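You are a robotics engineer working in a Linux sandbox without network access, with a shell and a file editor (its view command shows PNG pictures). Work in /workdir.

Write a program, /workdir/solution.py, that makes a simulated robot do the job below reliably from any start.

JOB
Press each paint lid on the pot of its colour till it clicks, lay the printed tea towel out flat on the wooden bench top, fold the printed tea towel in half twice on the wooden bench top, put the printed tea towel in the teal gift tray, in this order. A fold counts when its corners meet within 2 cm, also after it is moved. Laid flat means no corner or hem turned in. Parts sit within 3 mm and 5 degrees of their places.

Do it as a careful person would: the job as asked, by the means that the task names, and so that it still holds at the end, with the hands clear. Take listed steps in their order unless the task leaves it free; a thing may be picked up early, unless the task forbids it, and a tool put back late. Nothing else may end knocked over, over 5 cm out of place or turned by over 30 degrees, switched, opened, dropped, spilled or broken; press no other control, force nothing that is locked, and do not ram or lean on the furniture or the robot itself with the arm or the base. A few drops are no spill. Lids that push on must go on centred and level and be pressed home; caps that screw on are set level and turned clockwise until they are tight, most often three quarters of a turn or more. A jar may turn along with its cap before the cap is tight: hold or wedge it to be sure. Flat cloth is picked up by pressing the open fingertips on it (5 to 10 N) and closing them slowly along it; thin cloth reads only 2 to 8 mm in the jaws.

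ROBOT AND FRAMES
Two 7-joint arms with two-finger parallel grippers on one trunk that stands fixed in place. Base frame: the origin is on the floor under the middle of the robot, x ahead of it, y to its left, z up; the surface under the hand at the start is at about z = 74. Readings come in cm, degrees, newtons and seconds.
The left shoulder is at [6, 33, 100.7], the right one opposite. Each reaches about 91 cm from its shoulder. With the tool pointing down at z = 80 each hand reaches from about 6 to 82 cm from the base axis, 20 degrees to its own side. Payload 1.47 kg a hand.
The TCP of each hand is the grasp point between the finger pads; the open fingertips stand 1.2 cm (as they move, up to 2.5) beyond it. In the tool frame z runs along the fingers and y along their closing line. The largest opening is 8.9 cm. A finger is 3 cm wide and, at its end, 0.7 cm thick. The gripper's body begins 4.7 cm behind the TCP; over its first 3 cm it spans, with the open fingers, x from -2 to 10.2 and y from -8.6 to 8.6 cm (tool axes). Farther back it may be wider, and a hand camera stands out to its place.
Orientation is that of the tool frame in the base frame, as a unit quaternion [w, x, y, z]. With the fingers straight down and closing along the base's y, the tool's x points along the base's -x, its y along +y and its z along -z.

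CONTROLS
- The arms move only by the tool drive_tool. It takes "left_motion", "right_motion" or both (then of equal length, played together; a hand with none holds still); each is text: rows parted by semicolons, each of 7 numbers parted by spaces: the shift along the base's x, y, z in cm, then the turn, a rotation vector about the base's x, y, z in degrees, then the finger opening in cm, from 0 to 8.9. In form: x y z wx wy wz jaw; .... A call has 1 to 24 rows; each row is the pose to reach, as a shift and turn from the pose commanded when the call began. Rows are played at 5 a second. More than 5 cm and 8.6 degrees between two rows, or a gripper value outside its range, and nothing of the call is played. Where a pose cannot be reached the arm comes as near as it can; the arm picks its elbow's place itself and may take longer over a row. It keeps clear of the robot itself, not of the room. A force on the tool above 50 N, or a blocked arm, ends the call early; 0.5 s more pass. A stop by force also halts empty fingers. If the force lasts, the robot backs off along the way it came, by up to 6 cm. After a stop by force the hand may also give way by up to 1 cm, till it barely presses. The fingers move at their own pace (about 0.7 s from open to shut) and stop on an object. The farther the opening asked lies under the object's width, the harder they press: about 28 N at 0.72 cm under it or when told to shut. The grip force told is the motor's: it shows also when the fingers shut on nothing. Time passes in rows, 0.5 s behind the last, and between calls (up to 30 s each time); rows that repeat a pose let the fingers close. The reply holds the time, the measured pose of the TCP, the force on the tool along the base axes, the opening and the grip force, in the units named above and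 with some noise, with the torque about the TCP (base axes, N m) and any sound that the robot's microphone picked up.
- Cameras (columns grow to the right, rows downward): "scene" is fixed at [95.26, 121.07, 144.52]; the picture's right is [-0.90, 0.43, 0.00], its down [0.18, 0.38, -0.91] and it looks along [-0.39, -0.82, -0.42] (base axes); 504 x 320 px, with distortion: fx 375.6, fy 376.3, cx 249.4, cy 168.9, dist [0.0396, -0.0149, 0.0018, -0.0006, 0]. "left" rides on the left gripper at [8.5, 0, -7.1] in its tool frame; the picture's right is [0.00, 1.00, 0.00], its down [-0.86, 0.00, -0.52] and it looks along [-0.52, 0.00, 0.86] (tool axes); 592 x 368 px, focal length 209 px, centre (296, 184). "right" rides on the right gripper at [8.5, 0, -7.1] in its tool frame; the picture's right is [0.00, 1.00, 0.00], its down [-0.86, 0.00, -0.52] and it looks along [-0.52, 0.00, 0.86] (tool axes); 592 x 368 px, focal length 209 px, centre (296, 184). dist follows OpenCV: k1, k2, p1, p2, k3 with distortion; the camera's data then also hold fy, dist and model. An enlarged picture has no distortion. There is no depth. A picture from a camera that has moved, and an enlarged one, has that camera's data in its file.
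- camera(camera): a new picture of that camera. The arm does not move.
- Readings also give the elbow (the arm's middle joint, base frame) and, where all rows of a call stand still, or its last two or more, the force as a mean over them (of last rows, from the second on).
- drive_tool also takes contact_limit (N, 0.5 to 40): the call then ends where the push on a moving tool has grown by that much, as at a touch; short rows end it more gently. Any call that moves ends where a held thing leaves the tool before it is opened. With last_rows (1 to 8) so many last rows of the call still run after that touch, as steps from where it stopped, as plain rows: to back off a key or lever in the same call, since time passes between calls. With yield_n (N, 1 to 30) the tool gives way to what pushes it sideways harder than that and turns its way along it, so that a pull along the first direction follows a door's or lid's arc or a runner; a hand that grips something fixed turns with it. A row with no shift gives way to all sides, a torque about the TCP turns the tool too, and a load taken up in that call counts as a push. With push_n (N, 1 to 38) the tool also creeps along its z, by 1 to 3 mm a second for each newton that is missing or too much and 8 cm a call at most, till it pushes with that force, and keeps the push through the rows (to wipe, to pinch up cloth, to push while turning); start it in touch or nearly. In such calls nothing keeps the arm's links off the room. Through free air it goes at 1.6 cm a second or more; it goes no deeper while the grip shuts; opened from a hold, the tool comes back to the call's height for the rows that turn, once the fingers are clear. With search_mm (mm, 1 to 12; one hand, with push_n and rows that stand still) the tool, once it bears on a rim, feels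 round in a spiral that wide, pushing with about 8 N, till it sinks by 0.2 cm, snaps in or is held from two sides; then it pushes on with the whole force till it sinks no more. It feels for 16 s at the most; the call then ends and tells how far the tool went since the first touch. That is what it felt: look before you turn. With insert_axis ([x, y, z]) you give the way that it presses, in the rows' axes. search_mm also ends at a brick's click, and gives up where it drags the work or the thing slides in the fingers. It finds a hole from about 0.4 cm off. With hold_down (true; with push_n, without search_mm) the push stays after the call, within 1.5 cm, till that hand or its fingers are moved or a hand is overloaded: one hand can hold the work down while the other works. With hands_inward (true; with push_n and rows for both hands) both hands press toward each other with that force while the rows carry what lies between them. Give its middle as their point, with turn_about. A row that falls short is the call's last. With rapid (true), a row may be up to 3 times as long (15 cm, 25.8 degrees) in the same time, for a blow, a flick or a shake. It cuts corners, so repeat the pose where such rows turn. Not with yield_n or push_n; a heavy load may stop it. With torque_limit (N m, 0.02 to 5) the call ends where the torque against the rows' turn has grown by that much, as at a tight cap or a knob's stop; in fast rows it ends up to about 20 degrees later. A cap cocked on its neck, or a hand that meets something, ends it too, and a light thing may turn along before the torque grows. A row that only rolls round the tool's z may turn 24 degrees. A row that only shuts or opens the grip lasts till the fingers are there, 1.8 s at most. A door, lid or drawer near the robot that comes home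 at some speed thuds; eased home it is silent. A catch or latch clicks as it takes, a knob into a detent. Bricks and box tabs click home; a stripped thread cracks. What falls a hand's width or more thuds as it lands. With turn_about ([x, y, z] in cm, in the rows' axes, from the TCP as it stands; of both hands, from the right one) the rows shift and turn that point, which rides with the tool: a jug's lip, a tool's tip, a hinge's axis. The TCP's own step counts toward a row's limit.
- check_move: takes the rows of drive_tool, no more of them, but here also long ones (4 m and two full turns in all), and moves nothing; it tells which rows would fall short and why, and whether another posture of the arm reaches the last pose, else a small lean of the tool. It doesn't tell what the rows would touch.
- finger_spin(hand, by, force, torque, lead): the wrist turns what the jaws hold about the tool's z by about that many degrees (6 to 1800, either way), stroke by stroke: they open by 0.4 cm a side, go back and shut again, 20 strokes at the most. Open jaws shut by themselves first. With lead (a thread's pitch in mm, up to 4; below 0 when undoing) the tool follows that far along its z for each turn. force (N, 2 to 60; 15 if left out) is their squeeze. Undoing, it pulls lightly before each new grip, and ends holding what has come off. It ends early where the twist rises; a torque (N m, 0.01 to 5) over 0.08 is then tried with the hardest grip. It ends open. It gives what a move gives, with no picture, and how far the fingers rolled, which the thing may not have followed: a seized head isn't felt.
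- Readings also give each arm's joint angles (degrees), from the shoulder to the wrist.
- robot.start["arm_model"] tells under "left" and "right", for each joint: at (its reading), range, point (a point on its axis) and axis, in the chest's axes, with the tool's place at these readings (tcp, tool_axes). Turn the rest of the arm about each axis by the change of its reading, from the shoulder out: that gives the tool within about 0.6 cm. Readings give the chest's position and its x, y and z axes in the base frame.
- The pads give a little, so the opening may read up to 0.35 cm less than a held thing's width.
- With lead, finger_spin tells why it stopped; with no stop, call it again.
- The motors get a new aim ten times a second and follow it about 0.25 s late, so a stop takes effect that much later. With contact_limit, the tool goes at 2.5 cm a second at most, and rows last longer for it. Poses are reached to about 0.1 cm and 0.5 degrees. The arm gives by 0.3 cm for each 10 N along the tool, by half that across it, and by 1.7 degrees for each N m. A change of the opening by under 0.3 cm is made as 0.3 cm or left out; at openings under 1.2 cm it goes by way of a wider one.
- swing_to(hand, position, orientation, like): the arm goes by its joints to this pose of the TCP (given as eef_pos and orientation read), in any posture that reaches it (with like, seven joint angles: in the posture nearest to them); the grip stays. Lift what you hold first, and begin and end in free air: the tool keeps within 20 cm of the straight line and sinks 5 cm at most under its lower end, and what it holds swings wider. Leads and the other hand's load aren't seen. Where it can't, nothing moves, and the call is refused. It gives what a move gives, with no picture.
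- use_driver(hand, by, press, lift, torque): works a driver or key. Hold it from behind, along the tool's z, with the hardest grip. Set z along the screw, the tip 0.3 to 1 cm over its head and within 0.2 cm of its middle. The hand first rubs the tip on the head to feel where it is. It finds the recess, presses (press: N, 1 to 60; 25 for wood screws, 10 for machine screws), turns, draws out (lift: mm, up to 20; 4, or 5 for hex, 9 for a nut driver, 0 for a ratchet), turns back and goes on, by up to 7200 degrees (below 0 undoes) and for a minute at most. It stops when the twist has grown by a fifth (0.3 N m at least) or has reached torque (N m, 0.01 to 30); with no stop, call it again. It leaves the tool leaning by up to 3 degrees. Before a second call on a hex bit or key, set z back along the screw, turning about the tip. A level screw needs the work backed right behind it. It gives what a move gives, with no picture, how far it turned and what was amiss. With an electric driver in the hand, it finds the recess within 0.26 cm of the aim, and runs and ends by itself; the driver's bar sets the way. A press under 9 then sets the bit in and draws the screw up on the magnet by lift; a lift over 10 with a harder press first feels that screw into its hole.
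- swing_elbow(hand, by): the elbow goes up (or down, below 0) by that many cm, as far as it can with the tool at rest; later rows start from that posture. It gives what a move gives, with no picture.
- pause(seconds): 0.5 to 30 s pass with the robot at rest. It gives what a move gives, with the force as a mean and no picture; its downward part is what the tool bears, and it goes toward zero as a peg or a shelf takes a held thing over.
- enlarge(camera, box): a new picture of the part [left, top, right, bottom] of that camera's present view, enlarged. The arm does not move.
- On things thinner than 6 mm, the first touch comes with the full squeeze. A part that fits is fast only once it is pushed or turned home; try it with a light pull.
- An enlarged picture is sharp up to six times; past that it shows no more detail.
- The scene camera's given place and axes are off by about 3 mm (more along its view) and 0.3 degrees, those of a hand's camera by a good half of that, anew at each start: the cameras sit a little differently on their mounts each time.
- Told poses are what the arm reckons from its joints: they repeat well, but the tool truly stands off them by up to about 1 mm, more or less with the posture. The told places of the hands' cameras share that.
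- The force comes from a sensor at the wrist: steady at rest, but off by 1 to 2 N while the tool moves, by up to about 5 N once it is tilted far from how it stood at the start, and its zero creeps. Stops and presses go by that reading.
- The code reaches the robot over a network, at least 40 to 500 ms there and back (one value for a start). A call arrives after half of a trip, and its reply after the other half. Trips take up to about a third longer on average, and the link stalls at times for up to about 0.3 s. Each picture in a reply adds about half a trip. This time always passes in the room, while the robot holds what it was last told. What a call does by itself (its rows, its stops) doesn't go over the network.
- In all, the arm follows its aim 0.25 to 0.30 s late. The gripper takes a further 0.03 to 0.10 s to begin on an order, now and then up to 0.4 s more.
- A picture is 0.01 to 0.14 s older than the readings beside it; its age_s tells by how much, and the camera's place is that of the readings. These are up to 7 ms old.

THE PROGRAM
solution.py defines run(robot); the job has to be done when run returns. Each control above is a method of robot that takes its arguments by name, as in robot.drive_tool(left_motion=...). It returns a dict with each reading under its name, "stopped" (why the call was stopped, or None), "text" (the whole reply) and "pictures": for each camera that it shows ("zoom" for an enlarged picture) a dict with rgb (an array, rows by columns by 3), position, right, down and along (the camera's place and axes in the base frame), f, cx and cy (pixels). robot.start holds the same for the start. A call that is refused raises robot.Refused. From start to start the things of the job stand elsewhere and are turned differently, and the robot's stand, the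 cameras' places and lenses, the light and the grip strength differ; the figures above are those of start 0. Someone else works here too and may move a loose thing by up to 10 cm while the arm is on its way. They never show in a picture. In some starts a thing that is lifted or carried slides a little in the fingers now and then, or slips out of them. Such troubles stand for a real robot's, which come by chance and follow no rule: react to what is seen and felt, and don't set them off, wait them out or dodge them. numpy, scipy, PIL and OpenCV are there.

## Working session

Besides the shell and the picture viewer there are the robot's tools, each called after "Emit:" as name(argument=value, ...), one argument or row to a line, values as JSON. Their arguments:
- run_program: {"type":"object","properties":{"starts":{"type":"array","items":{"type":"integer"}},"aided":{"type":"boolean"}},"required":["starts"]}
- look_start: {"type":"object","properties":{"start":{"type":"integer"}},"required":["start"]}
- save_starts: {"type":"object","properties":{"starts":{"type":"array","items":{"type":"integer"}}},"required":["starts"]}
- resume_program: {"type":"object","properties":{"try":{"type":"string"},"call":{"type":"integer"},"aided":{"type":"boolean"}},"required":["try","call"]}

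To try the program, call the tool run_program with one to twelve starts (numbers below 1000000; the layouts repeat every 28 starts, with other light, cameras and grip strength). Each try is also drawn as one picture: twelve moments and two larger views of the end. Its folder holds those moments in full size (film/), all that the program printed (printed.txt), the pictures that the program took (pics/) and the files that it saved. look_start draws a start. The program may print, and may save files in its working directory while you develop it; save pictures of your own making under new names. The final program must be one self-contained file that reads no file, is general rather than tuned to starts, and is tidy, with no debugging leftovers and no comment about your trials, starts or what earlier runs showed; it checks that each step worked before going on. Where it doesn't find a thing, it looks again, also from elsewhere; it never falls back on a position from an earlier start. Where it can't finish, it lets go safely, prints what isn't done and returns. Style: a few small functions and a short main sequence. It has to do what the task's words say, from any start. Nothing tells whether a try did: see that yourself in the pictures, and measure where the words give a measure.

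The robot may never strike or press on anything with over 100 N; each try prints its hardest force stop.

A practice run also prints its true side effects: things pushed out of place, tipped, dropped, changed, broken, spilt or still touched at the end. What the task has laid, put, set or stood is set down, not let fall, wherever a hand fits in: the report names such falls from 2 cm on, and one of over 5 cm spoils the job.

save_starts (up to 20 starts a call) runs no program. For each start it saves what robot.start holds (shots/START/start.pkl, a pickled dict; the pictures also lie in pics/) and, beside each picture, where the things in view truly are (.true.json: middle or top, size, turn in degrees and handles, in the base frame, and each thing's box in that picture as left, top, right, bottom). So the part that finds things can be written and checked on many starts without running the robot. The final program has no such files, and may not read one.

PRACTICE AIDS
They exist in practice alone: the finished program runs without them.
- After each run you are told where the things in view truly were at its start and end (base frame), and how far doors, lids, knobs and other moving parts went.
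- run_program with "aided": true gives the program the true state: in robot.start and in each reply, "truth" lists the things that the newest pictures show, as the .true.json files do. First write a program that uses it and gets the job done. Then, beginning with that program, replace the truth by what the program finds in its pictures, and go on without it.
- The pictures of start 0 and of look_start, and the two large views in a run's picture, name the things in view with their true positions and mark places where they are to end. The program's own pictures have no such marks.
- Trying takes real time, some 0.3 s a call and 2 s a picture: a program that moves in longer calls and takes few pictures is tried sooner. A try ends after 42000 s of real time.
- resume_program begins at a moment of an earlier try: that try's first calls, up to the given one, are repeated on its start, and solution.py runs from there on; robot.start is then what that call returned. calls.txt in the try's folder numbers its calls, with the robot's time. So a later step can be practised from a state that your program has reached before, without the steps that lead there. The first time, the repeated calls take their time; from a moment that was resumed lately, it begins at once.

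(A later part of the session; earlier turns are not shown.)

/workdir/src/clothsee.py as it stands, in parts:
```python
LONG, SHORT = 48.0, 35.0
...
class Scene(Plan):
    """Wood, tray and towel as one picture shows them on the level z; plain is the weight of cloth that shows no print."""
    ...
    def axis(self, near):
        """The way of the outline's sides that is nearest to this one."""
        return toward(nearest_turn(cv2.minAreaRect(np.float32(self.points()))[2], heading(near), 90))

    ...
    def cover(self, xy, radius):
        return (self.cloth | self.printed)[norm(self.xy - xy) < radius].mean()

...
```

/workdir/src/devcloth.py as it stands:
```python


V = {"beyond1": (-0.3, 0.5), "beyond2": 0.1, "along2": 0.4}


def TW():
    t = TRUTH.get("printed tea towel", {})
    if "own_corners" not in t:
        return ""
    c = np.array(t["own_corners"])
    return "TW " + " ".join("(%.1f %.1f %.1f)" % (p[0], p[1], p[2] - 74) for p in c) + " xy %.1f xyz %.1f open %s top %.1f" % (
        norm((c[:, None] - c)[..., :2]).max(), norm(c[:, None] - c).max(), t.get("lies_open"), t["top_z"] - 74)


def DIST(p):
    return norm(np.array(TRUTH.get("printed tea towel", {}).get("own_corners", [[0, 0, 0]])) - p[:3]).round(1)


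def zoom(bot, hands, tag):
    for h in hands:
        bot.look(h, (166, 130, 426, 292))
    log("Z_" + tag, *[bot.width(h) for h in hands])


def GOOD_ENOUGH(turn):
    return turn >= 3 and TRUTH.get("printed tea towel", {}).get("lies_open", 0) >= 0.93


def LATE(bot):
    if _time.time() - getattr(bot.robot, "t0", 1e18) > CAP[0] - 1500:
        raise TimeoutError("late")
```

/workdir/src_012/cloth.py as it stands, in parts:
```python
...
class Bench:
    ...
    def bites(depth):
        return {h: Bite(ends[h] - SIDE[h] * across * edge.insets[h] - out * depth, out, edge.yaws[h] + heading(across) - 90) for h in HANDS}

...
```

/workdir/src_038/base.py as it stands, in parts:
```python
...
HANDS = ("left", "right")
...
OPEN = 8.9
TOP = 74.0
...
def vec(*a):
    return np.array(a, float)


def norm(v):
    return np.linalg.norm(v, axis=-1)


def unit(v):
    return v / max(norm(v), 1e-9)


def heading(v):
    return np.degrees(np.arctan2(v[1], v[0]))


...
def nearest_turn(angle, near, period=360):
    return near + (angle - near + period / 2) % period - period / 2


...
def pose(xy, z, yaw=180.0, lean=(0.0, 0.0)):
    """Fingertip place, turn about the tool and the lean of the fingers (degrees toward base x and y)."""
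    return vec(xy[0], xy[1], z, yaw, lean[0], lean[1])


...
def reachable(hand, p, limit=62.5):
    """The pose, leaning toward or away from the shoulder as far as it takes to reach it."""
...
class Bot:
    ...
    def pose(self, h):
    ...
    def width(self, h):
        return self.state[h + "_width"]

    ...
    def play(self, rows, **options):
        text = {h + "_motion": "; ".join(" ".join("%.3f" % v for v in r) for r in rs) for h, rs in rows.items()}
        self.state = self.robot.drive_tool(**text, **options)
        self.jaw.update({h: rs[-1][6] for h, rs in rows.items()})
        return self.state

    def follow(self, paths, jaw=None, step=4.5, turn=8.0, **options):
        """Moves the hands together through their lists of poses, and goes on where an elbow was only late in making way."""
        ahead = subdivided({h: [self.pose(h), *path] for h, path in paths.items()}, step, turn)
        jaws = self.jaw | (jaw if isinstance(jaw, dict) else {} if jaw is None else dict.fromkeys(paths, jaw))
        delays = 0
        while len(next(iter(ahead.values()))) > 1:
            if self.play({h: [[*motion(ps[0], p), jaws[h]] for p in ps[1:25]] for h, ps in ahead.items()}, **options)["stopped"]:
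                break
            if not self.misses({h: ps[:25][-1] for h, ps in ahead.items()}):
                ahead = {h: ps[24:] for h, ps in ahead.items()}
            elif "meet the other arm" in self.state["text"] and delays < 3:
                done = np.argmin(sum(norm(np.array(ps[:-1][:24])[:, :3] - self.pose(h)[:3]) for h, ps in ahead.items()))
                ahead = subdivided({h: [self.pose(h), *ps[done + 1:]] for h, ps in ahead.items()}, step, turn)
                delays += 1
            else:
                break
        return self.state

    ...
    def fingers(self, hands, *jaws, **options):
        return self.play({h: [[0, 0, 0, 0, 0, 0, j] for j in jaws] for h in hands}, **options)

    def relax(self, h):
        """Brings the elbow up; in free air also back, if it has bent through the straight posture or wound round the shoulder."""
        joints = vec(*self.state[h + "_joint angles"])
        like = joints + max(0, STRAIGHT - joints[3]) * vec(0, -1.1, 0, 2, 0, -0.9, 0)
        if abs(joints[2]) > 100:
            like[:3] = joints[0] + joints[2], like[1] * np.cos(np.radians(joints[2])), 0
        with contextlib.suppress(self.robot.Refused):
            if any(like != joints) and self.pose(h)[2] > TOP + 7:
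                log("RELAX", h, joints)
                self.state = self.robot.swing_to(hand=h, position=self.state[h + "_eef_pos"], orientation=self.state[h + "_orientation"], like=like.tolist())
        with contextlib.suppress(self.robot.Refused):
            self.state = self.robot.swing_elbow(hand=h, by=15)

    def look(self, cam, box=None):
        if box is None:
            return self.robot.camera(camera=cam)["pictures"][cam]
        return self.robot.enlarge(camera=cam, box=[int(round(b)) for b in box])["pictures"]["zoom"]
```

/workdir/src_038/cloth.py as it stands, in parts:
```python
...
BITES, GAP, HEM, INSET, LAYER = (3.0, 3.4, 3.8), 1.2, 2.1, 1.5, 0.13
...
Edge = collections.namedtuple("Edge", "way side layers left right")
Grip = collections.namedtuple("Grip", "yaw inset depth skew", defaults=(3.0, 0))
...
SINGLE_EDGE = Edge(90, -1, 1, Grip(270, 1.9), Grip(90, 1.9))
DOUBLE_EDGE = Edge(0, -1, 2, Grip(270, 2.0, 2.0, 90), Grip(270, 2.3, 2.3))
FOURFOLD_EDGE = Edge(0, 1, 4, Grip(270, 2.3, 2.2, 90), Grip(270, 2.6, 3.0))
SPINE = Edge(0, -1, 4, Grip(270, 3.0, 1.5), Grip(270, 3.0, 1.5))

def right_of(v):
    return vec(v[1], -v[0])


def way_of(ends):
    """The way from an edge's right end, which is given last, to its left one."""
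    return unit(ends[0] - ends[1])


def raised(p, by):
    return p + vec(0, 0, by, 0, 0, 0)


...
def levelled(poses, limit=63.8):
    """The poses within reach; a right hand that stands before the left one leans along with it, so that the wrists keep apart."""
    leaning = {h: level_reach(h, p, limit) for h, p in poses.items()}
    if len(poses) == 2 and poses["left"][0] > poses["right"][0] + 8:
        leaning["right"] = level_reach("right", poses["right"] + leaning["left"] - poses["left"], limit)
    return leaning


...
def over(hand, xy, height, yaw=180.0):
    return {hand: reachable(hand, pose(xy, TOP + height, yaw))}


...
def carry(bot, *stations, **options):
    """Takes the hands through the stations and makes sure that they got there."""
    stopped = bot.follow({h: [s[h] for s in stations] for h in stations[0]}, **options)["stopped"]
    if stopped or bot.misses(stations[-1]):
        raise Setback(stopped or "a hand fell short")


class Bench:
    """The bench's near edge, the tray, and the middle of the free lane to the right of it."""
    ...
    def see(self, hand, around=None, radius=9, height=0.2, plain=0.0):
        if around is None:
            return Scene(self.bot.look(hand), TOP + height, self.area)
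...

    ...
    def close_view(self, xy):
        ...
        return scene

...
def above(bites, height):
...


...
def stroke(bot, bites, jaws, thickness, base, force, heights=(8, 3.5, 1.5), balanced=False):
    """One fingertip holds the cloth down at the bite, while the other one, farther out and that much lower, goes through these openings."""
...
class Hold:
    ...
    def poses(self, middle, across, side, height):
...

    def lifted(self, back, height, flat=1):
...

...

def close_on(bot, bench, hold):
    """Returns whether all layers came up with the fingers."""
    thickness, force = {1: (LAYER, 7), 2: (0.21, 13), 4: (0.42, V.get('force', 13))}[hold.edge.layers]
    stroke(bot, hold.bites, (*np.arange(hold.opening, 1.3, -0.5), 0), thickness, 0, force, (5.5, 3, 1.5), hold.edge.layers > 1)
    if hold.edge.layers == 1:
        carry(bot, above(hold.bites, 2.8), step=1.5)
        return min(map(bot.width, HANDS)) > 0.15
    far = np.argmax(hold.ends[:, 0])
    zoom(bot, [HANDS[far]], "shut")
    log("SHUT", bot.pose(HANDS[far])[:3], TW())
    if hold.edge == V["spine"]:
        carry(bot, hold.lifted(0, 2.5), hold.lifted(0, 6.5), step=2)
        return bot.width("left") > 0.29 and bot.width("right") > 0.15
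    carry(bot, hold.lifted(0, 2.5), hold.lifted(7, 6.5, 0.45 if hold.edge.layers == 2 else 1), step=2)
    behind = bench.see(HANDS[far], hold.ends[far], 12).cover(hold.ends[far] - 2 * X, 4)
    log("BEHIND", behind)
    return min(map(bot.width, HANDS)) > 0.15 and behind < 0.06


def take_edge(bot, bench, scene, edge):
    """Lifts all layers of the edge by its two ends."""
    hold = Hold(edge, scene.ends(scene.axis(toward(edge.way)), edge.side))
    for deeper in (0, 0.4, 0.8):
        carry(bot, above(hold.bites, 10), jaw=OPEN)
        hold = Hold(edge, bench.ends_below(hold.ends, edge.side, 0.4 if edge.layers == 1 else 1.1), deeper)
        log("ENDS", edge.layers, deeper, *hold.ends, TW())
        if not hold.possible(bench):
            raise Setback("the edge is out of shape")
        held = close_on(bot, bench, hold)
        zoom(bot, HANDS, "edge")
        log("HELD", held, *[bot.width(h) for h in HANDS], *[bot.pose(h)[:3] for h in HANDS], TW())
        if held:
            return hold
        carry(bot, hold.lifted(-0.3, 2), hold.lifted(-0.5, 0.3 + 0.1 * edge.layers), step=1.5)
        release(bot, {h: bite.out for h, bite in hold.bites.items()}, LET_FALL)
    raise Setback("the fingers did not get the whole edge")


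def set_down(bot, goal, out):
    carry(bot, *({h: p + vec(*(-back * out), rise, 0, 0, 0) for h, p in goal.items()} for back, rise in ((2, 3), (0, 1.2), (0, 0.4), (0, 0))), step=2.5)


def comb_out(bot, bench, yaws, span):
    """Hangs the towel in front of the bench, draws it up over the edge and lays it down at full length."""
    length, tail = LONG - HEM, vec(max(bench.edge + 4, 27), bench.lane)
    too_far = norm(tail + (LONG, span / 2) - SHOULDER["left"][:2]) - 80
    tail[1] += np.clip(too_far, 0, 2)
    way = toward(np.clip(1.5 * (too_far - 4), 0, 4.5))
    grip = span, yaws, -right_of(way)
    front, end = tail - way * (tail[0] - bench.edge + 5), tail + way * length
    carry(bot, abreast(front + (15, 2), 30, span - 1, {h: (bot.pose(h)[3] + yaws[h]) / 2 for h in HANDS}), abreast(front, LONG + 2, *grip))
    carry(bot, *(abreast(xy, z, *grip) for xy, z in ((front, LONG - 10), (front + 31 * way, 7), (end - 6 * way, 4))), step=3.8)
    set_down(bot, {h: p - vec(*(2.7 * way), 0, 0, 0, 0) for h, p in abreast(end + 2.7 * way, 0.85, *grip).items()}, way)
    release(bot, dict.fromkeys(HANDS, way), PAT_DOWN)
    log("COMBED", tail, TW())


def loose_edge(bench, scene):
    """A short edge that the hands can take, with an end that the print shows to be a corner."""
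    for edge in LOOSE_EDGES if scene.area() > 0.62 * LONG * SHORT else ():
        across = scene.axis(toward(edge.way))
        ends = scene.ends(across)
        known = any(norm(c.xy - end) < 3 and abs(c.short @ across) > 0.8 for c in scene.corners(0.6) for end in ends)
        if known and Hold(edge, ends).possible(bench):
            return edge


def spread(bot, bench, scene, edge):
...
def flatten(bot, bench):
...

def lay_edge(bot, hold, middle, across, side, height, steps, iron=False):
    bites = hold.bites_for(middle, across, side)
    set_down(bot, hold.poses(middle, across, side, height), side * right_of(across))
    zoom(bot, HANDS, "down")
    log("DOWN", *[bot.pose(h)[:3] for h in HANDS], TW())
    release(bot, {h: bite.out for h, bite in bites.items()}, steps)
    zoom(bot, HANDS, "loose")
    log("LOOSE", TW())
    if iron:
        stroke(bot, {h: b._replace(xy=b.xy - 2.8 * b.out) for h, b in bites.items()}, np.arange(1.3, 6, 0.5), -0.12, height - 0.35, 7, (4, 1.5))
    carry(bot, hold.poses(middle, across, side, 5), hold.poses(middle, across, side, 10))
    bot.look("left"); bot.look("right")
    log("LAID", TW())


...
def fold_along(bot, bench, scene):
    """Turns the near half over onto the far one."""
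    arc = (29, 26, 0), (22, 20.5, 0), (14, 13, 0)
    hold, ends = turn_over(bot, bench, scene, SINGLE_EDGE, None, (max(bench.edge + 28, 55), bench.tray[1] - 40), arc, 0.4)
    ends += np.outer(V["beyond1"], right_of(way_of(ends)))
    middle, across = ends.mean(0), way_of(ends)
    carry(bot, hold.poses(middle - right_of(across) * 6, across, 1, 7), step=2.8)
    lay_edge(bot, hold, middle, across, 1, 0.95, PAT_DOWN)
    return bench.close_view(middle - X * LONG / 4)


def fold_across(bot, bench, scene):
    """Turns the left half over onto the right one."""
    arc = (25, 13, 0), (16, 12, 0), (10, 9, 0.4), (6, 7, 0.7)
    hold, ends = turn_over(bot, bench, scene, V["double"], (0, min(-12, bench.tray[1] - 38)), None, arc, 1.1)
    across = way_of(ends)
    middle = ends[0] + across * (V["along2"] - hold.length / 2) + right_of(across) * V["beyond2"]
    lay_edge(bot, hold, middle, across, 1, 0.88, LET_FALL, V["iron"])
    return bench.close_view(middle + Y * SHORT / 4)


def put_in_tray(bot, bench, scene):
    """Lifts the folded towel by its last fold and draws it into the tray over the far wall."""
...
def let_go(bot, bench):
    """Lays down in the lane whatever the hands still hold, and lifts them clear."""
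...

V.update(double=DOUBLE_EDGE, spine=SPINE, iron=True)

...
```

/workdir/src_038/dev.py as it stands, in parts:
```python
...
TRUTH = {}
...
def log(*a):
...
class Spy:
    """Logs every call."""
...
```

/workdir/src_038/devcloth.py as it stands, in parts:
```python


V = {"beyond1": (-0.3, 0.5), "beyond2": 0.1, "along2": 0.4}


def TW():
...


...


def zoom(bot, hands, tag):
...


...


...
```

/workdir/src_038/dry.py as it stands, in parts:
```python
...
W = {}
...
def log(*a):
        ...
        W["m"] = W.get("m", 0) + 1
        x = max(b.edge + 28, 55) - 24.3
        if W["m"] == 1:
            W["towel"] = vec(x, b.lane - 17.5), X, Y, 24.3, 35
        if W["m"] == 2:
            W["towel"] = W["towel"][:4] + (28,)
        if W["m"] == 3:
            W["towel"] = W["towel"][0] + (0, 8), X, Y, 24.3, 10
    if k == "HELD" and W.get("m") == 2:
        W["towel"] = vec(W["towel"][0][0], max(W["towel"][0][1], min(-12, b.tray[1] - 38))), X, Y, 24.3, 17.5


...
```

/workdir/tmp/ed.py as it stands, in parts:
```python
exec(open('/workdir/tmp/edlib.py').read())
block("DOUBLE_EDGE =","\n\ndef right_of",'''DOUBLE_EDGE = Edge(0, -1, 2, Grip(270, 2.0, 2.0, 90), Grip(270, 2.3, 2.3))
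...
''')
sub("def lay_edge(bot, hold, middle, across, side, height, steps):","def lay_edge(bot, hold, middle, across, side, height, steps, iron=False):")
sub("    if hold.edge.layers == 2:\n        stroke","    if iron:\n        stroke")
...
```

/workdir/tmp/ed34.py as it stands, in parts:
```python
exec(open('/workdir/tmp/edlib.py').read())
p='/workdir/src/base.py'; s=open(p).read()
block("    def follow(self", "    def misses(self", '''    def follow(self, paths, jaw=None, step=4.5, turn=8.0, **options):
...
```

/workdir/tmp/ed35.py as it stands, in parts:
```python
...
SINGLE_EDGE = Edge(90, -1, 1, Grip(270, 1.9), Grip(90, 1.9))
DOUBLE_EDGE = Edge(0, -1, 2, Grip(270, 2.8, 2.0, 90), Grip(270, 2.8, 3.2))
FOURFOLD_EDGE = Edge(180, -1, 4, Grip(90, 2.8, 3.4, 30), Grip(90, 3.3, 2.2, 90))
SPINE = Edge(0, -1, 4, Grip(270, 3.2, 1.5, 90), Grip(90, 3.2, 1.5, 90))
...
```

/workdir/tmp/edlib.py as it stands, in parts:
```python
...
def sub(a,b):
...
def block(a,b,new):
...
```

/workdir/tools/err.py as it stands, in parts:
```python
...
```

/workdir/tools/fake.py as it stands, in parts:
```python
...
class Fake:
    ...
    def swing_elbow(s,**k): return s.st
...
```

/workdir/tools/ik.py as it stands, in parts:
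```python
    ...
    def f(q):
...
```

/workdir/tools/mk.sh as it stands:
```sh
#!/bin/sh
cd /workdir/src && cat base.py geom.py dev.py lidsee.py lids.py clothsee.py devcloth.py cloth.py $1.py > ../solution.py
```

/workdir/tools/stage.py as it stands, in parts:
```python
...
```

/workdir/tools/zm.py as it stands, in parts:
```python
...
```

```bash
cd /workdir && python tools/err.py 038 399,365,368,377 "LOOSE|FOLDED|ENDS 4|SHUT|HELD|HUNG|DOWN|END " | grep -v "0-3"; python tools/zm.py 038 399,365,368,377 "FOLDED:0:-1,HUNG:-1:0,END :0:0" 1 && echo ok
```

```text
== 399
DOWN                   ( 1.5 -0.2 0.1) (-1.0 -0.2 2.7) (-1.1  0.6 2.4) ( 0.6 -0.3 0.0) xy 2.7 3d 3.6
LOOSE                  ( 0.6  0.1 0.0) (-0.4 -0.0 0.8) ( 0.1 -0.0 0.7) (-0.3  0.1 0.2) xy 1.0 3d 1.3
FOLDED                 ( 1.4  0.5 0.1) (-1.2 -0.4 0.4) (-0.5 -0.4 0.3) ( 0.5  0.4 0.0) xy 2.8 3d 2.8
ENDS                   ( 1.4  0.5 0.1) (-1.2 -0.4 0.4) (-0.5 -0.4 0.3) ( 0.5  0.4 0.0) xy 2.8 3d 2.8
SHUT                   ( 0.7  1.2 0.0) (-0.5 -0.7 0.8) (-0.5 -0.9 0.6) ( 0.3  0.3 0.1) xy 2.4 3d 2.5
HELD True 0.17         ( 1.9 -3.2 0.1) (-1.4  2.9 3.8) (-1.5  3.4 2.4) ( 1.1 -3.2 0.0) xy 7.4 3d 7.9
DOWN                   ( 1.8 -0.0 0.2) (-0.4 -0.7 0.1) (-2.1  0.9 0.0) ( 0.9 -0.1 0.1) xy 4.0 3d 4.0
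LOOSE                  ( 1.6 -0.1 0.1) ( 0.1 -0.3 0.2) (-2.4  0.6 0.0) ( 0.8 -0.1 0.0) xy 4.1 3d 4.1
FOLDED                 ( 1.5 -0.0 0.0) ( 0.2  0.3 0.4) (-2.1 -0.1 0.2) ( 0.6 -0.1 0.0) xy 3.6 3d 3.6
ENDS                   ( 1.5 -0.0 0.0) ( 0.2  0.3 0.4) (-2.1 -0.1 0.2) ( 0.6 -0.1 0.0) xy 3.6 3d 3.6
SHUT                   ( 1.4 -0.1 0.0) ( 0.2  0.5 0.4) (-2.1 -0.1 0.4) ( 0.5 -0.2 0.0) xy 3.5 3d 3.5
HELD True 0.33         ( 1.5 -0.1 0.0) ( 0.1  0.5 0.3) (-2.2 -0.2 0.5) ( 0.5 -0.3 0.0) xy 3.6 3d 3.6
HUNG                   (-0.6  0.6 0.0) ( 0.6  0.4 2.2) ( 0.7 -1.2 0.3) (-0.7  0.2 0.3) xy 2.2 3d 2.5
DOWN                   ( 0.3  0.6 0.0) (-1.0  0.4 0.5) ( 0.3 -1.0 1.3) ( 0.5  0.1 0.1) xy 1.9 3d 2.1
LOOSE                  ( 0.2  0.6 0.0) (-1.0  0.3 0.5) ( 0.4 -1.1 1.3) ( 0.5  0.1 0.1) xy 2.0 3d 2.1
END                    ( 0.2  0.6 0.0) (-1.0  0.3 0.5) ( 0.4 -1.1 1.3) ( 0.5  0.1 0.1) xy 2.0 3d 2.1
== 365
DOWN                   ( 0.9 -1.0 0.0) (-1.4 -0.1 0.7) (-0.7  0.3 2.2) ( 1.1  0.8 0.7) xy 2.7 3d 3.0
LOOSE                  ( 0.5 -1.0 0.0) (-1.8  0.2 0.7) ( 0.3  0.1 1.3) ( 1.0  0.6 0.2) xy 2.8 3d 2.9
FOLDED                 ( 0.5 -0.9 0.0) (-1.8  0.3 0.6) ( 0.3  0.1 1.1) ( 1.1  0.5 0.1) xy 2.9 3d 2.9
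ENDS                   ( 0.5 -0.9 0.0) (-1.8  0.3 0.6) ( 0.3  0.1 1.1) ( 1.1  0.5 0.1) xy 2.9 3d 2.9
SHUT                   ( 0.5 -1.0 0.0) (-1.6  0.5 0.7) ( 0.2  0.0 1.0) ( 1.0  0.4 0.1) xy 2.6 3d 2.7
HELD True 0.47         ( 0.5 -0.9 0.0) (-1.7  0.4 0.6) ( 0.2  0.0 1.1) ( 1.0  0.4 0.1) xy 2.6 3d 2.6
HUNG                   (-1.2 -0.2 0.0) ( 0.6 -1.0 2.7) ( 0.2 -0.2 1.1) ( 0.3  1.3 1.8) xy 2.3 3d 3.3
DOWN                   ( 0.9 -0.4 0.0) (-0.9 -0.7 0.9) ( 0.3  0.0 0.7) (-0.2  1.0 0.0) xy 1.8 3d 2.0
LOOSE                  ( 0.9 -0.4 0.0) (-0.9 -0.6 0.8) ( 0.3  0.1 0.7) (-0.3  1.0 0.0) xy 1.8 3d 2.0
END                    ( 0.9 -0.4 0.0) (-0.9 -0.6 0.8) ( 0.3  0.1 0.7) (-0.3  1.0 0.0) xy 1.8 3d 2.0
== 368
DOWN                   ( 1.5 -0.1 0.2) (-0.2 -0.6 1.8) (-0.2 -0.2 2.1) (-1.0  0.9 0.0) xy 2.8 3d 2.8
LOOSE                  ( 1.0 -0.0 0.2) (-0.4 -0.6 1.1) ( 0.7 -0.3 1.1) (-1.4  1.0 0.0) xy 2.6 3d 2.7
FOLDED                 ( 1.0 -0.0 0.2) (-0.4 -0.6 1.1) ( 0.7 -0.3 1.1) (-1.4  1.0 0.0) xy 2.6 3d 2.7
ENDS                   ( 1.0 -0.0 0.2) (-0.4 -0.6 1.1) ( 0.7 -0.3 1.1) (-1.4  1.0 0.0) xy 2.6 3d 2.7
SHUT                   ( 1.2  0.0 0.4) (-0.1 -0.6 1.3) ( 0.0 -0.4 1.3) (-1.1  0.9 0.0) xy 2.5 3d 2.5
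HELD True 0.38         ( 1.7 -3.3 0.0) (-0.5  0.5 3.8) (-0.4  0.7 3.8) (-0.9  2.0 2.1) xy 5.9 3d 6.3
DOWN                   ( 1.1 -0.1 0.5) (-0.2 -0.5 1.6) (-0.1 -0.3 1.6) (-0.7  1.0 0.0) xy 2.1 3d 2.2
LOOSE                  ( 0.7 -0.2 0.0) (-0.2 -0.5 1.3) ( 0.7 -0.2 1.4) (-1.1  1.0 0.1) xy 2.2 3d 2.5
FOLDED                 ( 0.6 -0.3 0.0) (-0.2 -0.5 1.2) ( 0.9 -0.3 0.9) (-1.2  1.2 0.2) xy 2.6 3d 2.7
ENDS                   ( 0.6 -0.3 0.0) (-0.2 -0.5 1.2) ( 0.9 -0.3 0.9) (-1.2  1.2 0.2) xy 2.6 3d 2.7
SHUT                   ( 0.5 -0.5 0.0) ( 0.2  0.0 1.4) ( 0.7 -0.6 0.9) (-1.4  1.0 0.2) xy 2.6 3d 2.7
HELD True 0.48         ( 0.5 -0.6 0.0) ( 0.2  0.1 1.4) ( 0.6 -0.6 1.1) (-1.5  0.9 0.2) xy 2.6 3d 2.7
HUNG                   (-1.0 -0.2 0.0) ( 0.9  0.6 2.1) ( 0.5  0.6 0.5) (-0.4 -1.0 1.5) xy 2.1 3d 3.0
DOWN                   ( 1.0 -0.1 0.0) (-0.6  1.0 1.5) ( 0.7  0.6 1.2) (-1.0 -1.4 0.3) xy 2.5 3d 2.7
LOOSE                  ( 1.0 -0.1 0.0) (-0.6  1.0 1.5) ( 0.7  0.6 1.2) (-1.0 -1.4 0.3) xy 2.5 3d 2.7
END                    ( 1.0 -0.1 0.0) (-0.6  1.0 1.5) ( 0.7  0.6 1.2) (-1.0 -1.4 0.3) xy 2.5 3d 2.7
== 377
DOWN                   ( 1.0 -1.1 0.0) (-0.8  1.0 1.3) (-0.7  1.2 1.9) ( 0.6 -1.2 0.4) xy 2.9 3d 3.4
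LOOSE                  ( 0.1 -1.1 0.1) (-0.7  0.9 0.0) ( 0.7  1.6 0.4) (-0.1 -1.2 0.4) xy 2.9 3d 2.9
FOLDED                 (-0.4 -1.3 0.2) ( 0.3  0.9 0.1) ( 0.5  1.8 0.0) (-0.4 -1.3 0.3) xy 3.2 3d 3.2
ENDS                   (-0.4 -1.3 0.2) ( 0.3  0.9 0.1) ( 0.5  1.8 0.0) (-0.4 -1.3 0.3) xy 3.2 3d 3.2
SHUT                   (-0.4 -1.6 0.1) ( 0.4  1.3 0.1) ( 0.5  1.8 0.0) (-0.5 -1.5 0.3) xy 3.5 3d 3.5
HELD False 0.23        (-0.5 -1.8 0.2) ( 0.6  1.8 0.1) ( 0.4  1.7 0.0) (-0.5 -1.7 0.4) xy 3.9 3d 3.9
ENDS                   (-0.5 -1.8 0.1) ( 0.6  1.8 0.1) ( 0.5  1.6 0.0) (-0.5 -1.6 0.3) xy 3.8 3d 3.8
SHUT                   (-0.5 -1.7 0.1) ( 0.6  1.7 0.1) ( 0.5  1.4 0.0) (-0.5 -1.4 0.3) xy 3.5 3d 3.5
HELD True 0.32         (-0.5 -1.7 0.3) ( 0.5  1.7 0.1) ( 0.4  1.6 0.0) (-0.5 -1.5 0.5) xy 3.5 3d 3.5
HUNG                   (-0.8  0.2 0.0) ( 0.4  0.8 3.7) (-0.4 -0.8 0.8) ( 0.6 -0.1 0.6) xy 1.8 3d 3.9
DOWN                   ( 0.4  0.5 0.2) (-1.7  0.0 0.2) ( 0.6 -1.0 0.0) ( 0.7  0.3 0.5) xy 2.5 3d 2.5
LOOSE                  ( 0.4  0.6 0.3) (-1.6  0.1 0.2) ( 0.6 -0.9 0.0) ( 0.6  0.3 0.5) xy 2.5 3d 2.5
END                    ( 0.4  0.6 0.3) (-1.6  0.1 0.2) ( 0.6 -0.9 0.0) ( 0.6  0.3 0.5) xy 2.5 3d 2.5
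ok
```

View /workdir/tmp/a.png

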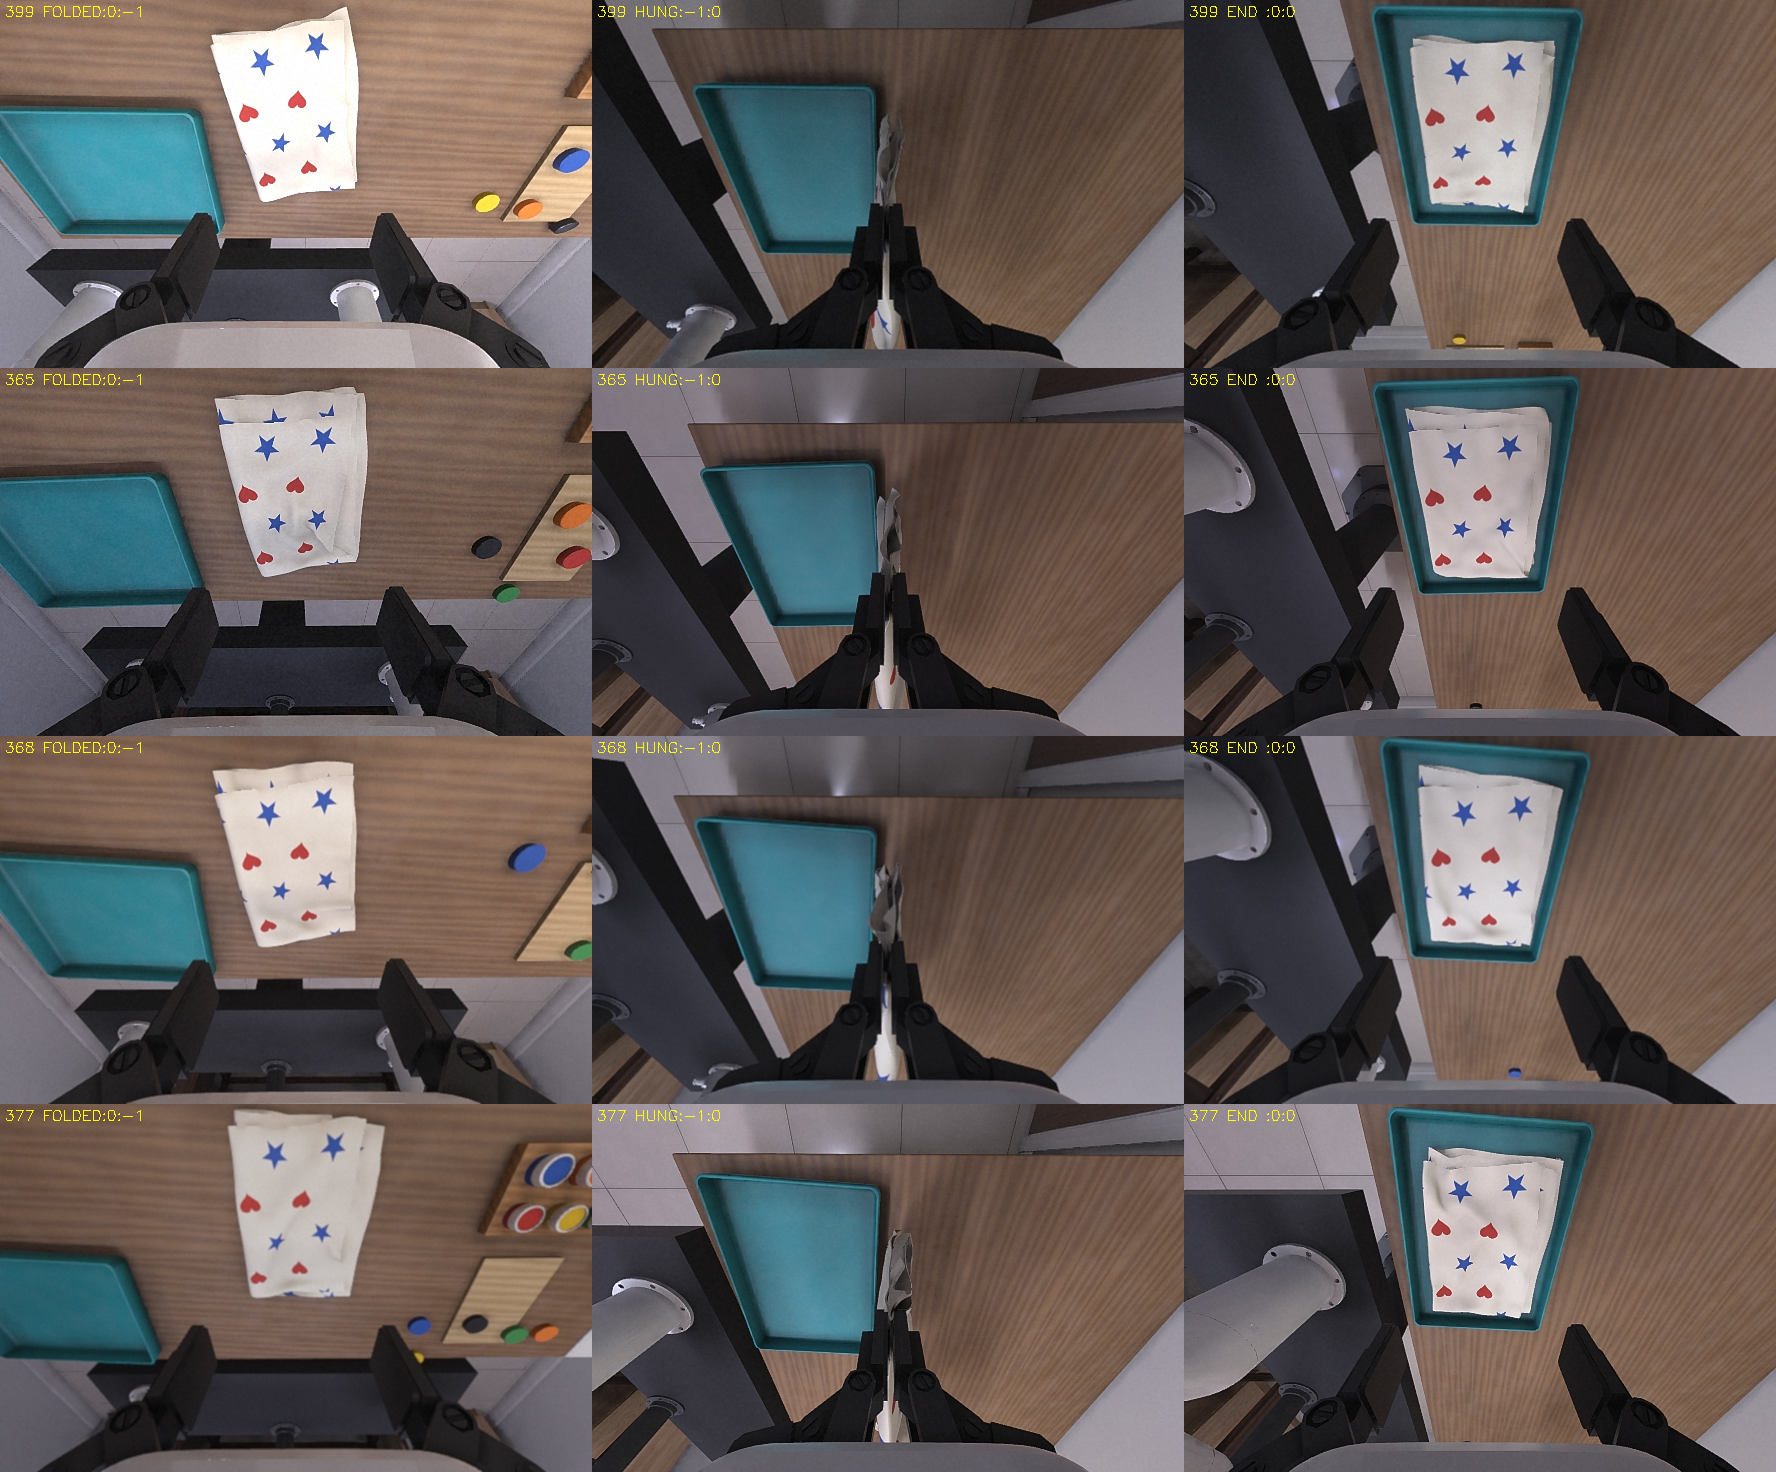

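```bash
cd /workdir && python - <<'EOF'
exec(open('/workdir/tmp/edlib.py').read())
sub("""DOUBLE_EDGE = Edge(0, -1, 2, Grip(270, 2.0, 2.0, 90), Grip(270, 2.3, 2.3))
FOURFOLD_EDGE = Edge(0, 1, 4, Grip(270, 2.3, 2.2, 90), Grip(270, 2.6, 3.0))
SPINE = Edge(0, -1, 4, Grip(270, 3.0, 1.5), Grip(270, 3.0, 1.5))""","""DOUBLE_EDGE = Edge(0, -1, 2, Grip(270, 2.8, 2.0, 90), Grip(270, 2.8, 3.2))
SPINE = Edge(0, -1, 4, Grip(270, 3.0, 1.8), Grip(270, 3.0, 1.8))""")
block("def close_on(","def take_edge(",'''def close_on(bot, bench, hold):
    """Returns whether all layers came up with the fingers."""
    thickness, force = {1: (LAYER, 7), 2: (0.21, 13), 4: (0.42, V.get('force', 13))}[hold.edge.layers]
    stroke(bot, hold.bites, (*np.arange(hold.opening, 1.3, -0.5), 0), thickness, 0, force, (5.5, 3, 1.5), hold.edge.layers > 1)
    far = np.argmax(hold.ends[:, 0])
    if hold.edge.layers > 1:
        zoom(bot, [HANDS[far]], "shut")
        log("SHUT", bot.pose(HANDS[far])[:3], TW())
    with contextlib.suppress(Setback):
        if hold.edge.layers == 1:
            carry(bot, above(hold.bites, 2.8), step=1.5)
            return min(map(bot.width, HANDS)) > 0.15
        if hold.edge.layers == 4:
            carry(bot, hold.lifted(0, 2.5), hold.lifted(0, 6.5), step=2)
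            return bot.width("left") > 0.29 and bot.width("right") > 0.15
        carry(bot, hold.lifted(0, 2.5), hold.lifted(7, 6.5, 0.45), step=2)
        behind = bench.see(HANDS[far], hold.ends[far], 12).cover(hold.ends[far] - 2 * X, 4)
        log("BEHIND", behind)
        return min(map(bot.width, HANDS)) > 0.15 and behind < 0.06
    return False


''')
sub("for deeper in (0, 0.4, 0.8):","for deeper in (0, 0.6, 1.2):")
sub("def lay_edge(bot, hold, middle, across, side, height, steps, iron=False):","def lay_edge(bot, hold, middle, across, side, height, steps):")
sub("""    if iron:
        stroke(bot, {h: b._replace(xy=b.xy - 2.8 * b.out) for h, b in bites.items()}, np.arange(1.3, 6, 0.5), -0.12, height - 0.35, 7, (4, 1.5))
""","")
sub("""    bot.look("left"); bot.look("right")
    log("LAID", TW())
""","")
sub("""    middle, across = ends.mean(0), way_of(ends)
    carry(bot, hold.poses(middle - right""","""    middle, across = ends.mean(0) - V["aside1"] * way_of(ends), way_of(ends)
    carry(bot, hold.poses(middle - right""")
sub("""LET_FALL, V["iron"])
    return bench.close_view(middle + Y * SHORT / 4)
""","""LET_FALL)
    return bench.close_view(middle + Y * SHORT / 4)


def sweep(bot, pin, start, end, level, force):
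    \"\"\"The right hand holds the layers down, while the left one strokes their slack out from start to end.\"\"\"
    yaw = nearest_turn(heading(end - start) + 90, 270, 180)
    now = levelled({"left": pose(end, level + 2.5, yaw), "right": pose(pin, level + 2.5, yaw)})
    now["left"][:2] = start
    carry(bot, {h: reachable(h, raised(p, 5)) for h, p in now.items()}, now, jaw=0)
    unloaded, forces = {h: bot.force(h)[2] for h in HANDS}, {"left": force, "right": 11}
    rises = dict.fromkeys(HANDS, -2.1)
    for _ in range(7):
        bot.play({h: [[0, 0, rise * part, 0, 0, 0, 0] for part in ((0.6, 0.8, 1) if rise < -1 else (1,))] for h, rise in rises.items()})
        excess = {h: (bot.force(h)[2] - unloaded[h]) / forces[h] - 1 for h in HANDS}
        log("PINS", *[vec(bot.force(h)[2] - unloaded[h], bot.pose(h)[2] - level) for h in HANDS])
        if max(map(abs, excess.values())) < 0.3:
            break
        rises = {h: np.clip(excess[h] * forces[h] / 18, -0.3, 0.6) for h in HANDS}
    bot.play({"left": [[*shift, 0, 0, 0, 0, 0] for shift in np.linspace((0, 0), end - start, int(norm(end - start)) + 2)[1:]]})
    carry(bot, {h: reachable(h, raised(bot.pose(h), 4)) for h in HANDS})
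    zoom(bot, ["left"], "swept")
    log("SWEPT", TW())


def smooth(bot, bench, scene):
    ends = scene.ends(scene.axis(X), 1)
    along = way_of(ends)
    for inset in (2.5, 13):
        far, near = ends - right_of(along) * inset
        sweep(bot, near + 1.8 * along, far - 5.5 * along, far + 0.5 * along, TOP, V["sweep"])
    return bench.close_view(ends.mean(0) + Y * SHORT / 4)
""")
block("V.update(double=DOUBLE_EDGE",None,'''V.update(double=DOUBLE_EDGE, spine=SPINE)


def pack_towel(bot, bench, scene=None):
    scene = scene or flatten(bot, bench)
    finish(bot, bench, fold_along(bot, bench, scene))


def finish(bot, bench, scene):
    put_in_tray(bot, bench, smooth(bot, bench, fold_across(bot, bench, scene)))
    for again in (0, 1):
        carry(bot, over("left", bench.tray + (0, 2), 22, 270) | over("right", (bench.edge + 20, bench.lane - 5), 24), jaw=OPEN)
        scene = Scene(bot.look("left"), TOP + 0.9, (bench.tray - 18, bench.tray + 18), 0.1)
        log("END", TW())
        if not again:
            ends = scene.ends(scene.axis(bench.tray_way), -1)
            along, out = way_of(ends), right_of(way_of(ends))
            corner = scene.corner(along, out)
            way = unit(1.5 * out + along)
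            sweep(bot, ends[1] + 3 * along + 1.8 * out, corner - 8 * way, corner - 2.2 * way, TOP + 0.4, V["sweep"])
''')
open(p,'w').write(s)
p='src/base.py'; s=open(p).read()
sub("""            elif "meet the other arm" in self.state["text"] and delays < 3:
""","""            elif "would meet" in self.state["text"] and delays < 3:
                for h in ahead if "robot's body" in self.state["text"] else ():
                    self.lift_elbow(h)
""")
sub("""        with contextlib.suppress(self.robot.Refused):
            self.state = self.robot.swing_elbow(hand=h, by=15)
""","""        self.lift_elbow(h)

    def lift_elbow(self, h):
        with contextlib.suppress(self.robot.Refused):
            self.state = self.robot.swing_elbow(hand=h, by=15)
""")
open(p,'w').write(s)
EOF
grep -h -o "the arm would[^;]*;" runs/03[4-8]*/log.txt | sort | uniq -c; grep -h -o "([^()]*meet the other arm[^;]*;" runs/03[4-8]*/log.txt | sed 's/row [0-9]*//' | sort | uniq -c
sed -i 's/^V = .*/V = {"beyond1": (-0.7, 0.5), "beyond2": 0.1, "along2": 0.4, "aside1": 0.3, "sweep": 4}/' src/devcloth.py
cat > src/e9.py <<'EOF'

STARTS = [407, 410, 413, 419, 421, 424, 427, 433, 440, 444, 445, 447]

def main(robot):
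    bot = Bot(Spy(robot))
    k = STARTS.index(START) if START in STARTS else 0
    d = (1.8, 2.4)[k // 2 % 2]
    V.update(spine=Edge(0, -1, 4, Grip(270, 3.0, d), Grip(270, 3.0, d)), force=(10, 18)[k // 4 % 2 if k < 8 else (k + 1) % 2], sweep=(3, 6)[k % 2])
    V.update(double=Edge(0, -1, 2, Grip(270, (2.4, 2.8, 3.2)[k % 3], 2.0, 90), Grip(270, 2.8, 3.2)))
    log("VARIANT", V)
    bench = Bench(bot)
    log("BENCH", bench.edge, bench.lane, TRUTH["wooden bench top"]["top"][0] - 40)
    try:
        pack_towel(bot, bench)
    except Setback as trouble:
        log("SETBACK", trouble, [f.name for f in _tb.extract_tb(trouble.__traceback__)][2:])
        let_go(bot, bench)


def run(robot):
    try:
        main(robot)
    except Exception:
        log(_tb.format_exc())
EOF
python -c "
print([s for s in range(406,520) if s%28 in (1,4,7,13,20,24,25,27)])"; cat tmp/t7.py; cat tools/fake.py | head -80
```

```text
      6 the arm would meet the other arm;
      1 the arm would meet the robot's body;
      6 (: the arm would meet the other arm;
[412, 416, 417, 419, 421, 424, 427, 433, 440, 444, 445, 447, 449, 452, 455, 461, 468, 472, 473, 475, 477, 480, 483, 489, 496, 500, 501, 503, 505, 508, 511, 517]
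# offline rehearsal with IK check of every row
import sys; sys.path.insert(0,'tools')
from fake import *
import ik as K
g={}; exec(open('solution.py').read(),g)
class F2(Fake):
    q={'left':None,'right':None}
    def drive_tool(s,**kw):
        st0=s.st
        for h in ('left','right'):
            if h+'_motion' in kw:
                rs=kw[h+'_motion'].split(';'); m=0
                for i in range(1,len(rs)+1):
                    t=s.t; b=g['Bot'].__new__(g['Bot']); b.state=Fake.drive_tool(s,**{h+'_motion':';'.join(rs[:i])}); s.st=st0; s.t=t
                    m=max(m,g['stretch'](h,b.pose(h)))
                if m>64.35: print('STRETCHWARN',h,round(m,2),b.pose(h).round(1))
        st=Fake.drive_tool(s,**kw); b=g['Bot'].__new__(g['Bot']); b.state=st
        for h in ('left','right'):
            if h+'_motion' in kw and kw[h+'_motion'].count(';')>1:
                p=b.pose(h); q,e=K.ik(h,p)
                rel=p[3]-g['heading'](p[:3]-g['SHOULDER'][h])
                if e>0.3 or not 10<rel<350: print('IKWARN',h,p.round(1),round(e,1),round(rel))
        return st
g['run'](F2(int(sys.argv[1])))
"""Kinematic stand-in for the robot: catches coding slips and row-limit refusals before a real try."""
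import sys; sys.path.insert(0,'/workdir/tools')
from common import *
from scipy.spatial.transform import Rotation as Rot
class Fake:
    class Refused(Exception): pass
    def __init__(s,k):
        s.start=start(k); s.start['truth']=list(truth(k).values()); s.st=dict(s.start); s.t=0
    def drive_tool(s,**kw):
        st=dict(s.st); lim=3 if kw.get('rapid') else 1
        for h in('left','right'):
            if h+'_motion' not in kw: continue
            rows=np.array([[float(v) for v in r.split()] for r in kw[h+'_motion'].split(';')])
            assert len(rows)<=24 and rows[:,6].min()>=0 and rows[:,6].max()<=8.9
            pr=np.zeros(7)
            for r in rows:
                assert np.linalg.norm(r[:3]-pr[:3])<=5*lim,(h,r,pr)
                assert np.degrees((Rot.from_rotvec(r[3:6],degrees=True)*Rot.from_rotvec(pr[3:6],degrees=True).inv()).magnitude())<=8.6*lim,(h,r,pr)
                j=list(st[h+'_joint angles']); j[6]+=(1 if h=='left' else -1)*(Rot.from_rotvec(r[3:6],degrees=True)*Rot.from_rotvec(pr[3:6],degrees=True).inv()).as_rotvec(degrees=True)[2]; st[h+'_joint angles']=j
                pr=r
            st[h+'_eef_pos']=list(np.array(st[h+'_eef_pos'])+pr[:3])
            w,x,y,z=st[h+'_orientation']; q=(Rot.from_rotvec(pr[3:6],degrees=True)*Rot.from_quat([x,y,z,w])).as_quat(); st[h+'_orientation']=[q[3],*q[:3]]
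            st[h+'_width']=max(pr[6],0.3)
        s.t+=len(rows)*.2+.8; st['time_s']=s.t; s.st=st
        return st
    def swing_elbow(s,**k): return s.st
    def _pic(s,camera):
        return dict(s.start['pictures'][camera])
    def camera(s,camera): return {'pictures':{camera:s._pic(camera)}}
    def enlarge(s,camera,box): return {'pictures':{'zoom':s._pic(camera)}}
```

```bash
cd /workdir && sed -i 's/^STARTS = .*/STARTS = [412, 416, 417, 419, 421, 424, 427, 433, 440, 444, 445, 447]/' src/e9.py && grep -n "def sweep" -A32 src/cloth.py | head -60 && grep -n "would meet" -B2 -A6 src/base.py && cat src/devcloth.py | head -5; ls shots | tr '\n' ' '
```

```text
516:def sweep(bot, pin, start, end, level, force):
517-    """The right hand holds the layers down, while the left one strokes their slack out from start to end."""
518-    yaw = nearest_turn(heading(end - start) + 90, 270, 180)
519-    now = levelled({"left": pose(end, level + 2.5, yaw), "right": pose(pin, level + 2.5, yaw)})
520-    now["left"][:2] = start
521-    carry(bot, {h: reachable(h, raised(p, 5)) for h, p in now.items()}, now, jaw=0)
522-    unloaded, forces = {h: bot.force(h)[2] for h in HANDS}, {"left": force, "right": 11}
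523-    rises = dict.fromkeys(HANDS, -2.1)
524-    for _ in range(7):
525-        bot.play({h: [[0, 0, rise * part, 0, 0, 0, 0] for part in ((0.6, 0.8, 1) if rise < -1 else (1,))] for h, rise in rises.items()})
526-        excess = {h: (bot.force(h)[2] - unloaded[h]) / forces[h] - 1 for h in HANDS}
527-        log("PINS", *[vec(bot.force(h)[2] - unloaded[h], bot.pose(h)[2] - level) for h in HANDS])
528-        if max(map(abs, excess.values())) < 0.3:
529-            break
530-        rises = {h: np.clip(excess[h] * forces[h] / 18, -0.3, 0.6) for h in HANDS}
531-    bot.play({"left": [[*shift, 0, 0, 0, 0, 0] for shift in np.linspace((0, 0), end - start, int(norm(end - start)) + 2)[1:]]})
532-    carry(bot, {h: reachable(h, raised(bot.pose(h), 4)) for h in HANDS})
533-    zoom(bot, ["left"], "swept")
534-    log("SWEPT", TW())
535-
536-
537-def smooth(bot, bench, scene):
538-    ends = scene.ends(scene.axis(X), 1)
539-    along = way_of(ends)
540-    for inset in (2.5, 13):
541-        far, near = ends - right_of(along) * inset
542-        sweep(bot, near + 1.8 * along, far - 5.5 * along, far + 0.5 * along, TOP, V["sweep"])
543-    return bench.close_view(ends.mean(0) + Y * SHORT / 4)
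544-
545-
546-def put_in_tray(bot, bench, scene):
547-    """Lifts the folded towel by its last fold and draws it into the tray over the far wall."""
548-    hold, across = take_edge(bot, bench, scene, V["spine"]), bench.tray_way
153-            if not self.misses({h: ps[:25][-1] for h, ps in ahead.items()}):
154-                ahead = {h: ps[24:] for h, ps in ahead.items()}
155:            elif "would meet" in self.state["text"] and delays < 3:
156-                for h in ahead if "robot's body" in self.state["text"] else ():
157-                    self.lift_elbow(h)
158-                done = np.argmin(sum(norm(np.array(ps[:-1][:24])[:, :3] - self.pose(h)[:3]) for h, ps in ahead.items()))
159-                ahead = subdivided({h: [self.pose(h), *ps[done + 1:]] for h, ps in ahead.items()}, step, turn)
160-                delays += 1
161-            else:


V = {"beyond1": (-0.7, 0.5), "beyond2": 0.1, "along2": 0.4, "aside1": 0.3, "sweep": 4}


0 1 10 11 12 13 14 15 16 17 18 19 2 20 21 22 23 24 25 26 27 3 4 5 6 7 8 9 
```

```bash
cd /workdir && tools/mk.sh dry && for k in 1 7 13 24; do echo == $k; timeout 250 python tmp/t7.py $k 2>&1 | grep -E "WARN|DONE|Error|Setback|File" | head -8; done
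```

```text
== 1
  File "<string>", line 1412, in run
  File "<string>", line 1315, in pack_towel
  File "<string>", line 1325, in finish
  File "<string>", line 650, in axis
  File "<string>", line 642, in points
Setback: the towel is not to be seen
== 7
  File "<string>", line 1412, in run
  File "<string>", line 1315, in pack_towel
  File "<string>", line 1325, in finish
  File "<string>", line 650, in axis
  File "<string>", line 642, in points
Setback: the towel is not to be seen
== 13
  File "<string>", line 1412, in run
  File "<string>", line 1315, in pack_towel
  File "<string>", line 1325, in finish
  File "<string>", line 650, in axis
  File "<string>", line 642, in points
Setback: the towel is not to be seen
== 24
  File "<string>", line 1412, in run
  File "<string>", line 1315, in pack_towel
  File "<string>", line 1325, in finish
  File "<string>", line 650, in axis
  File "<string>", line 642, in points
Setback: the towel is not to be seen
```

```bash
cd /workdir && python - <<'EOF'
p='src/dry.py'; s=open(p).read()
s=s.replace("""    if k == "HELD" and W.get("m") == 2:""","""    if k == "HUNG":
        W["towel"] = b.tray - (8.2, 12.15), X, Y, 17.5, 24.3
    if k == "HELD" and W.get("m") == 2:""")
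open(p,'w').write(s)
EOF
tools/mk.sh dry && for k in 1 7 13 24; do echo == $k; timeout 250 python tmp/t7.py $k 2>&1 | grep -E "WARN|DONE|Error|Setback|File" | head -8; done; tools/mk.sh e9; cp -r src src_039
```

```text
== 1
DONE
== 7
DONE
== 13
DONE
== 24
DONE
```

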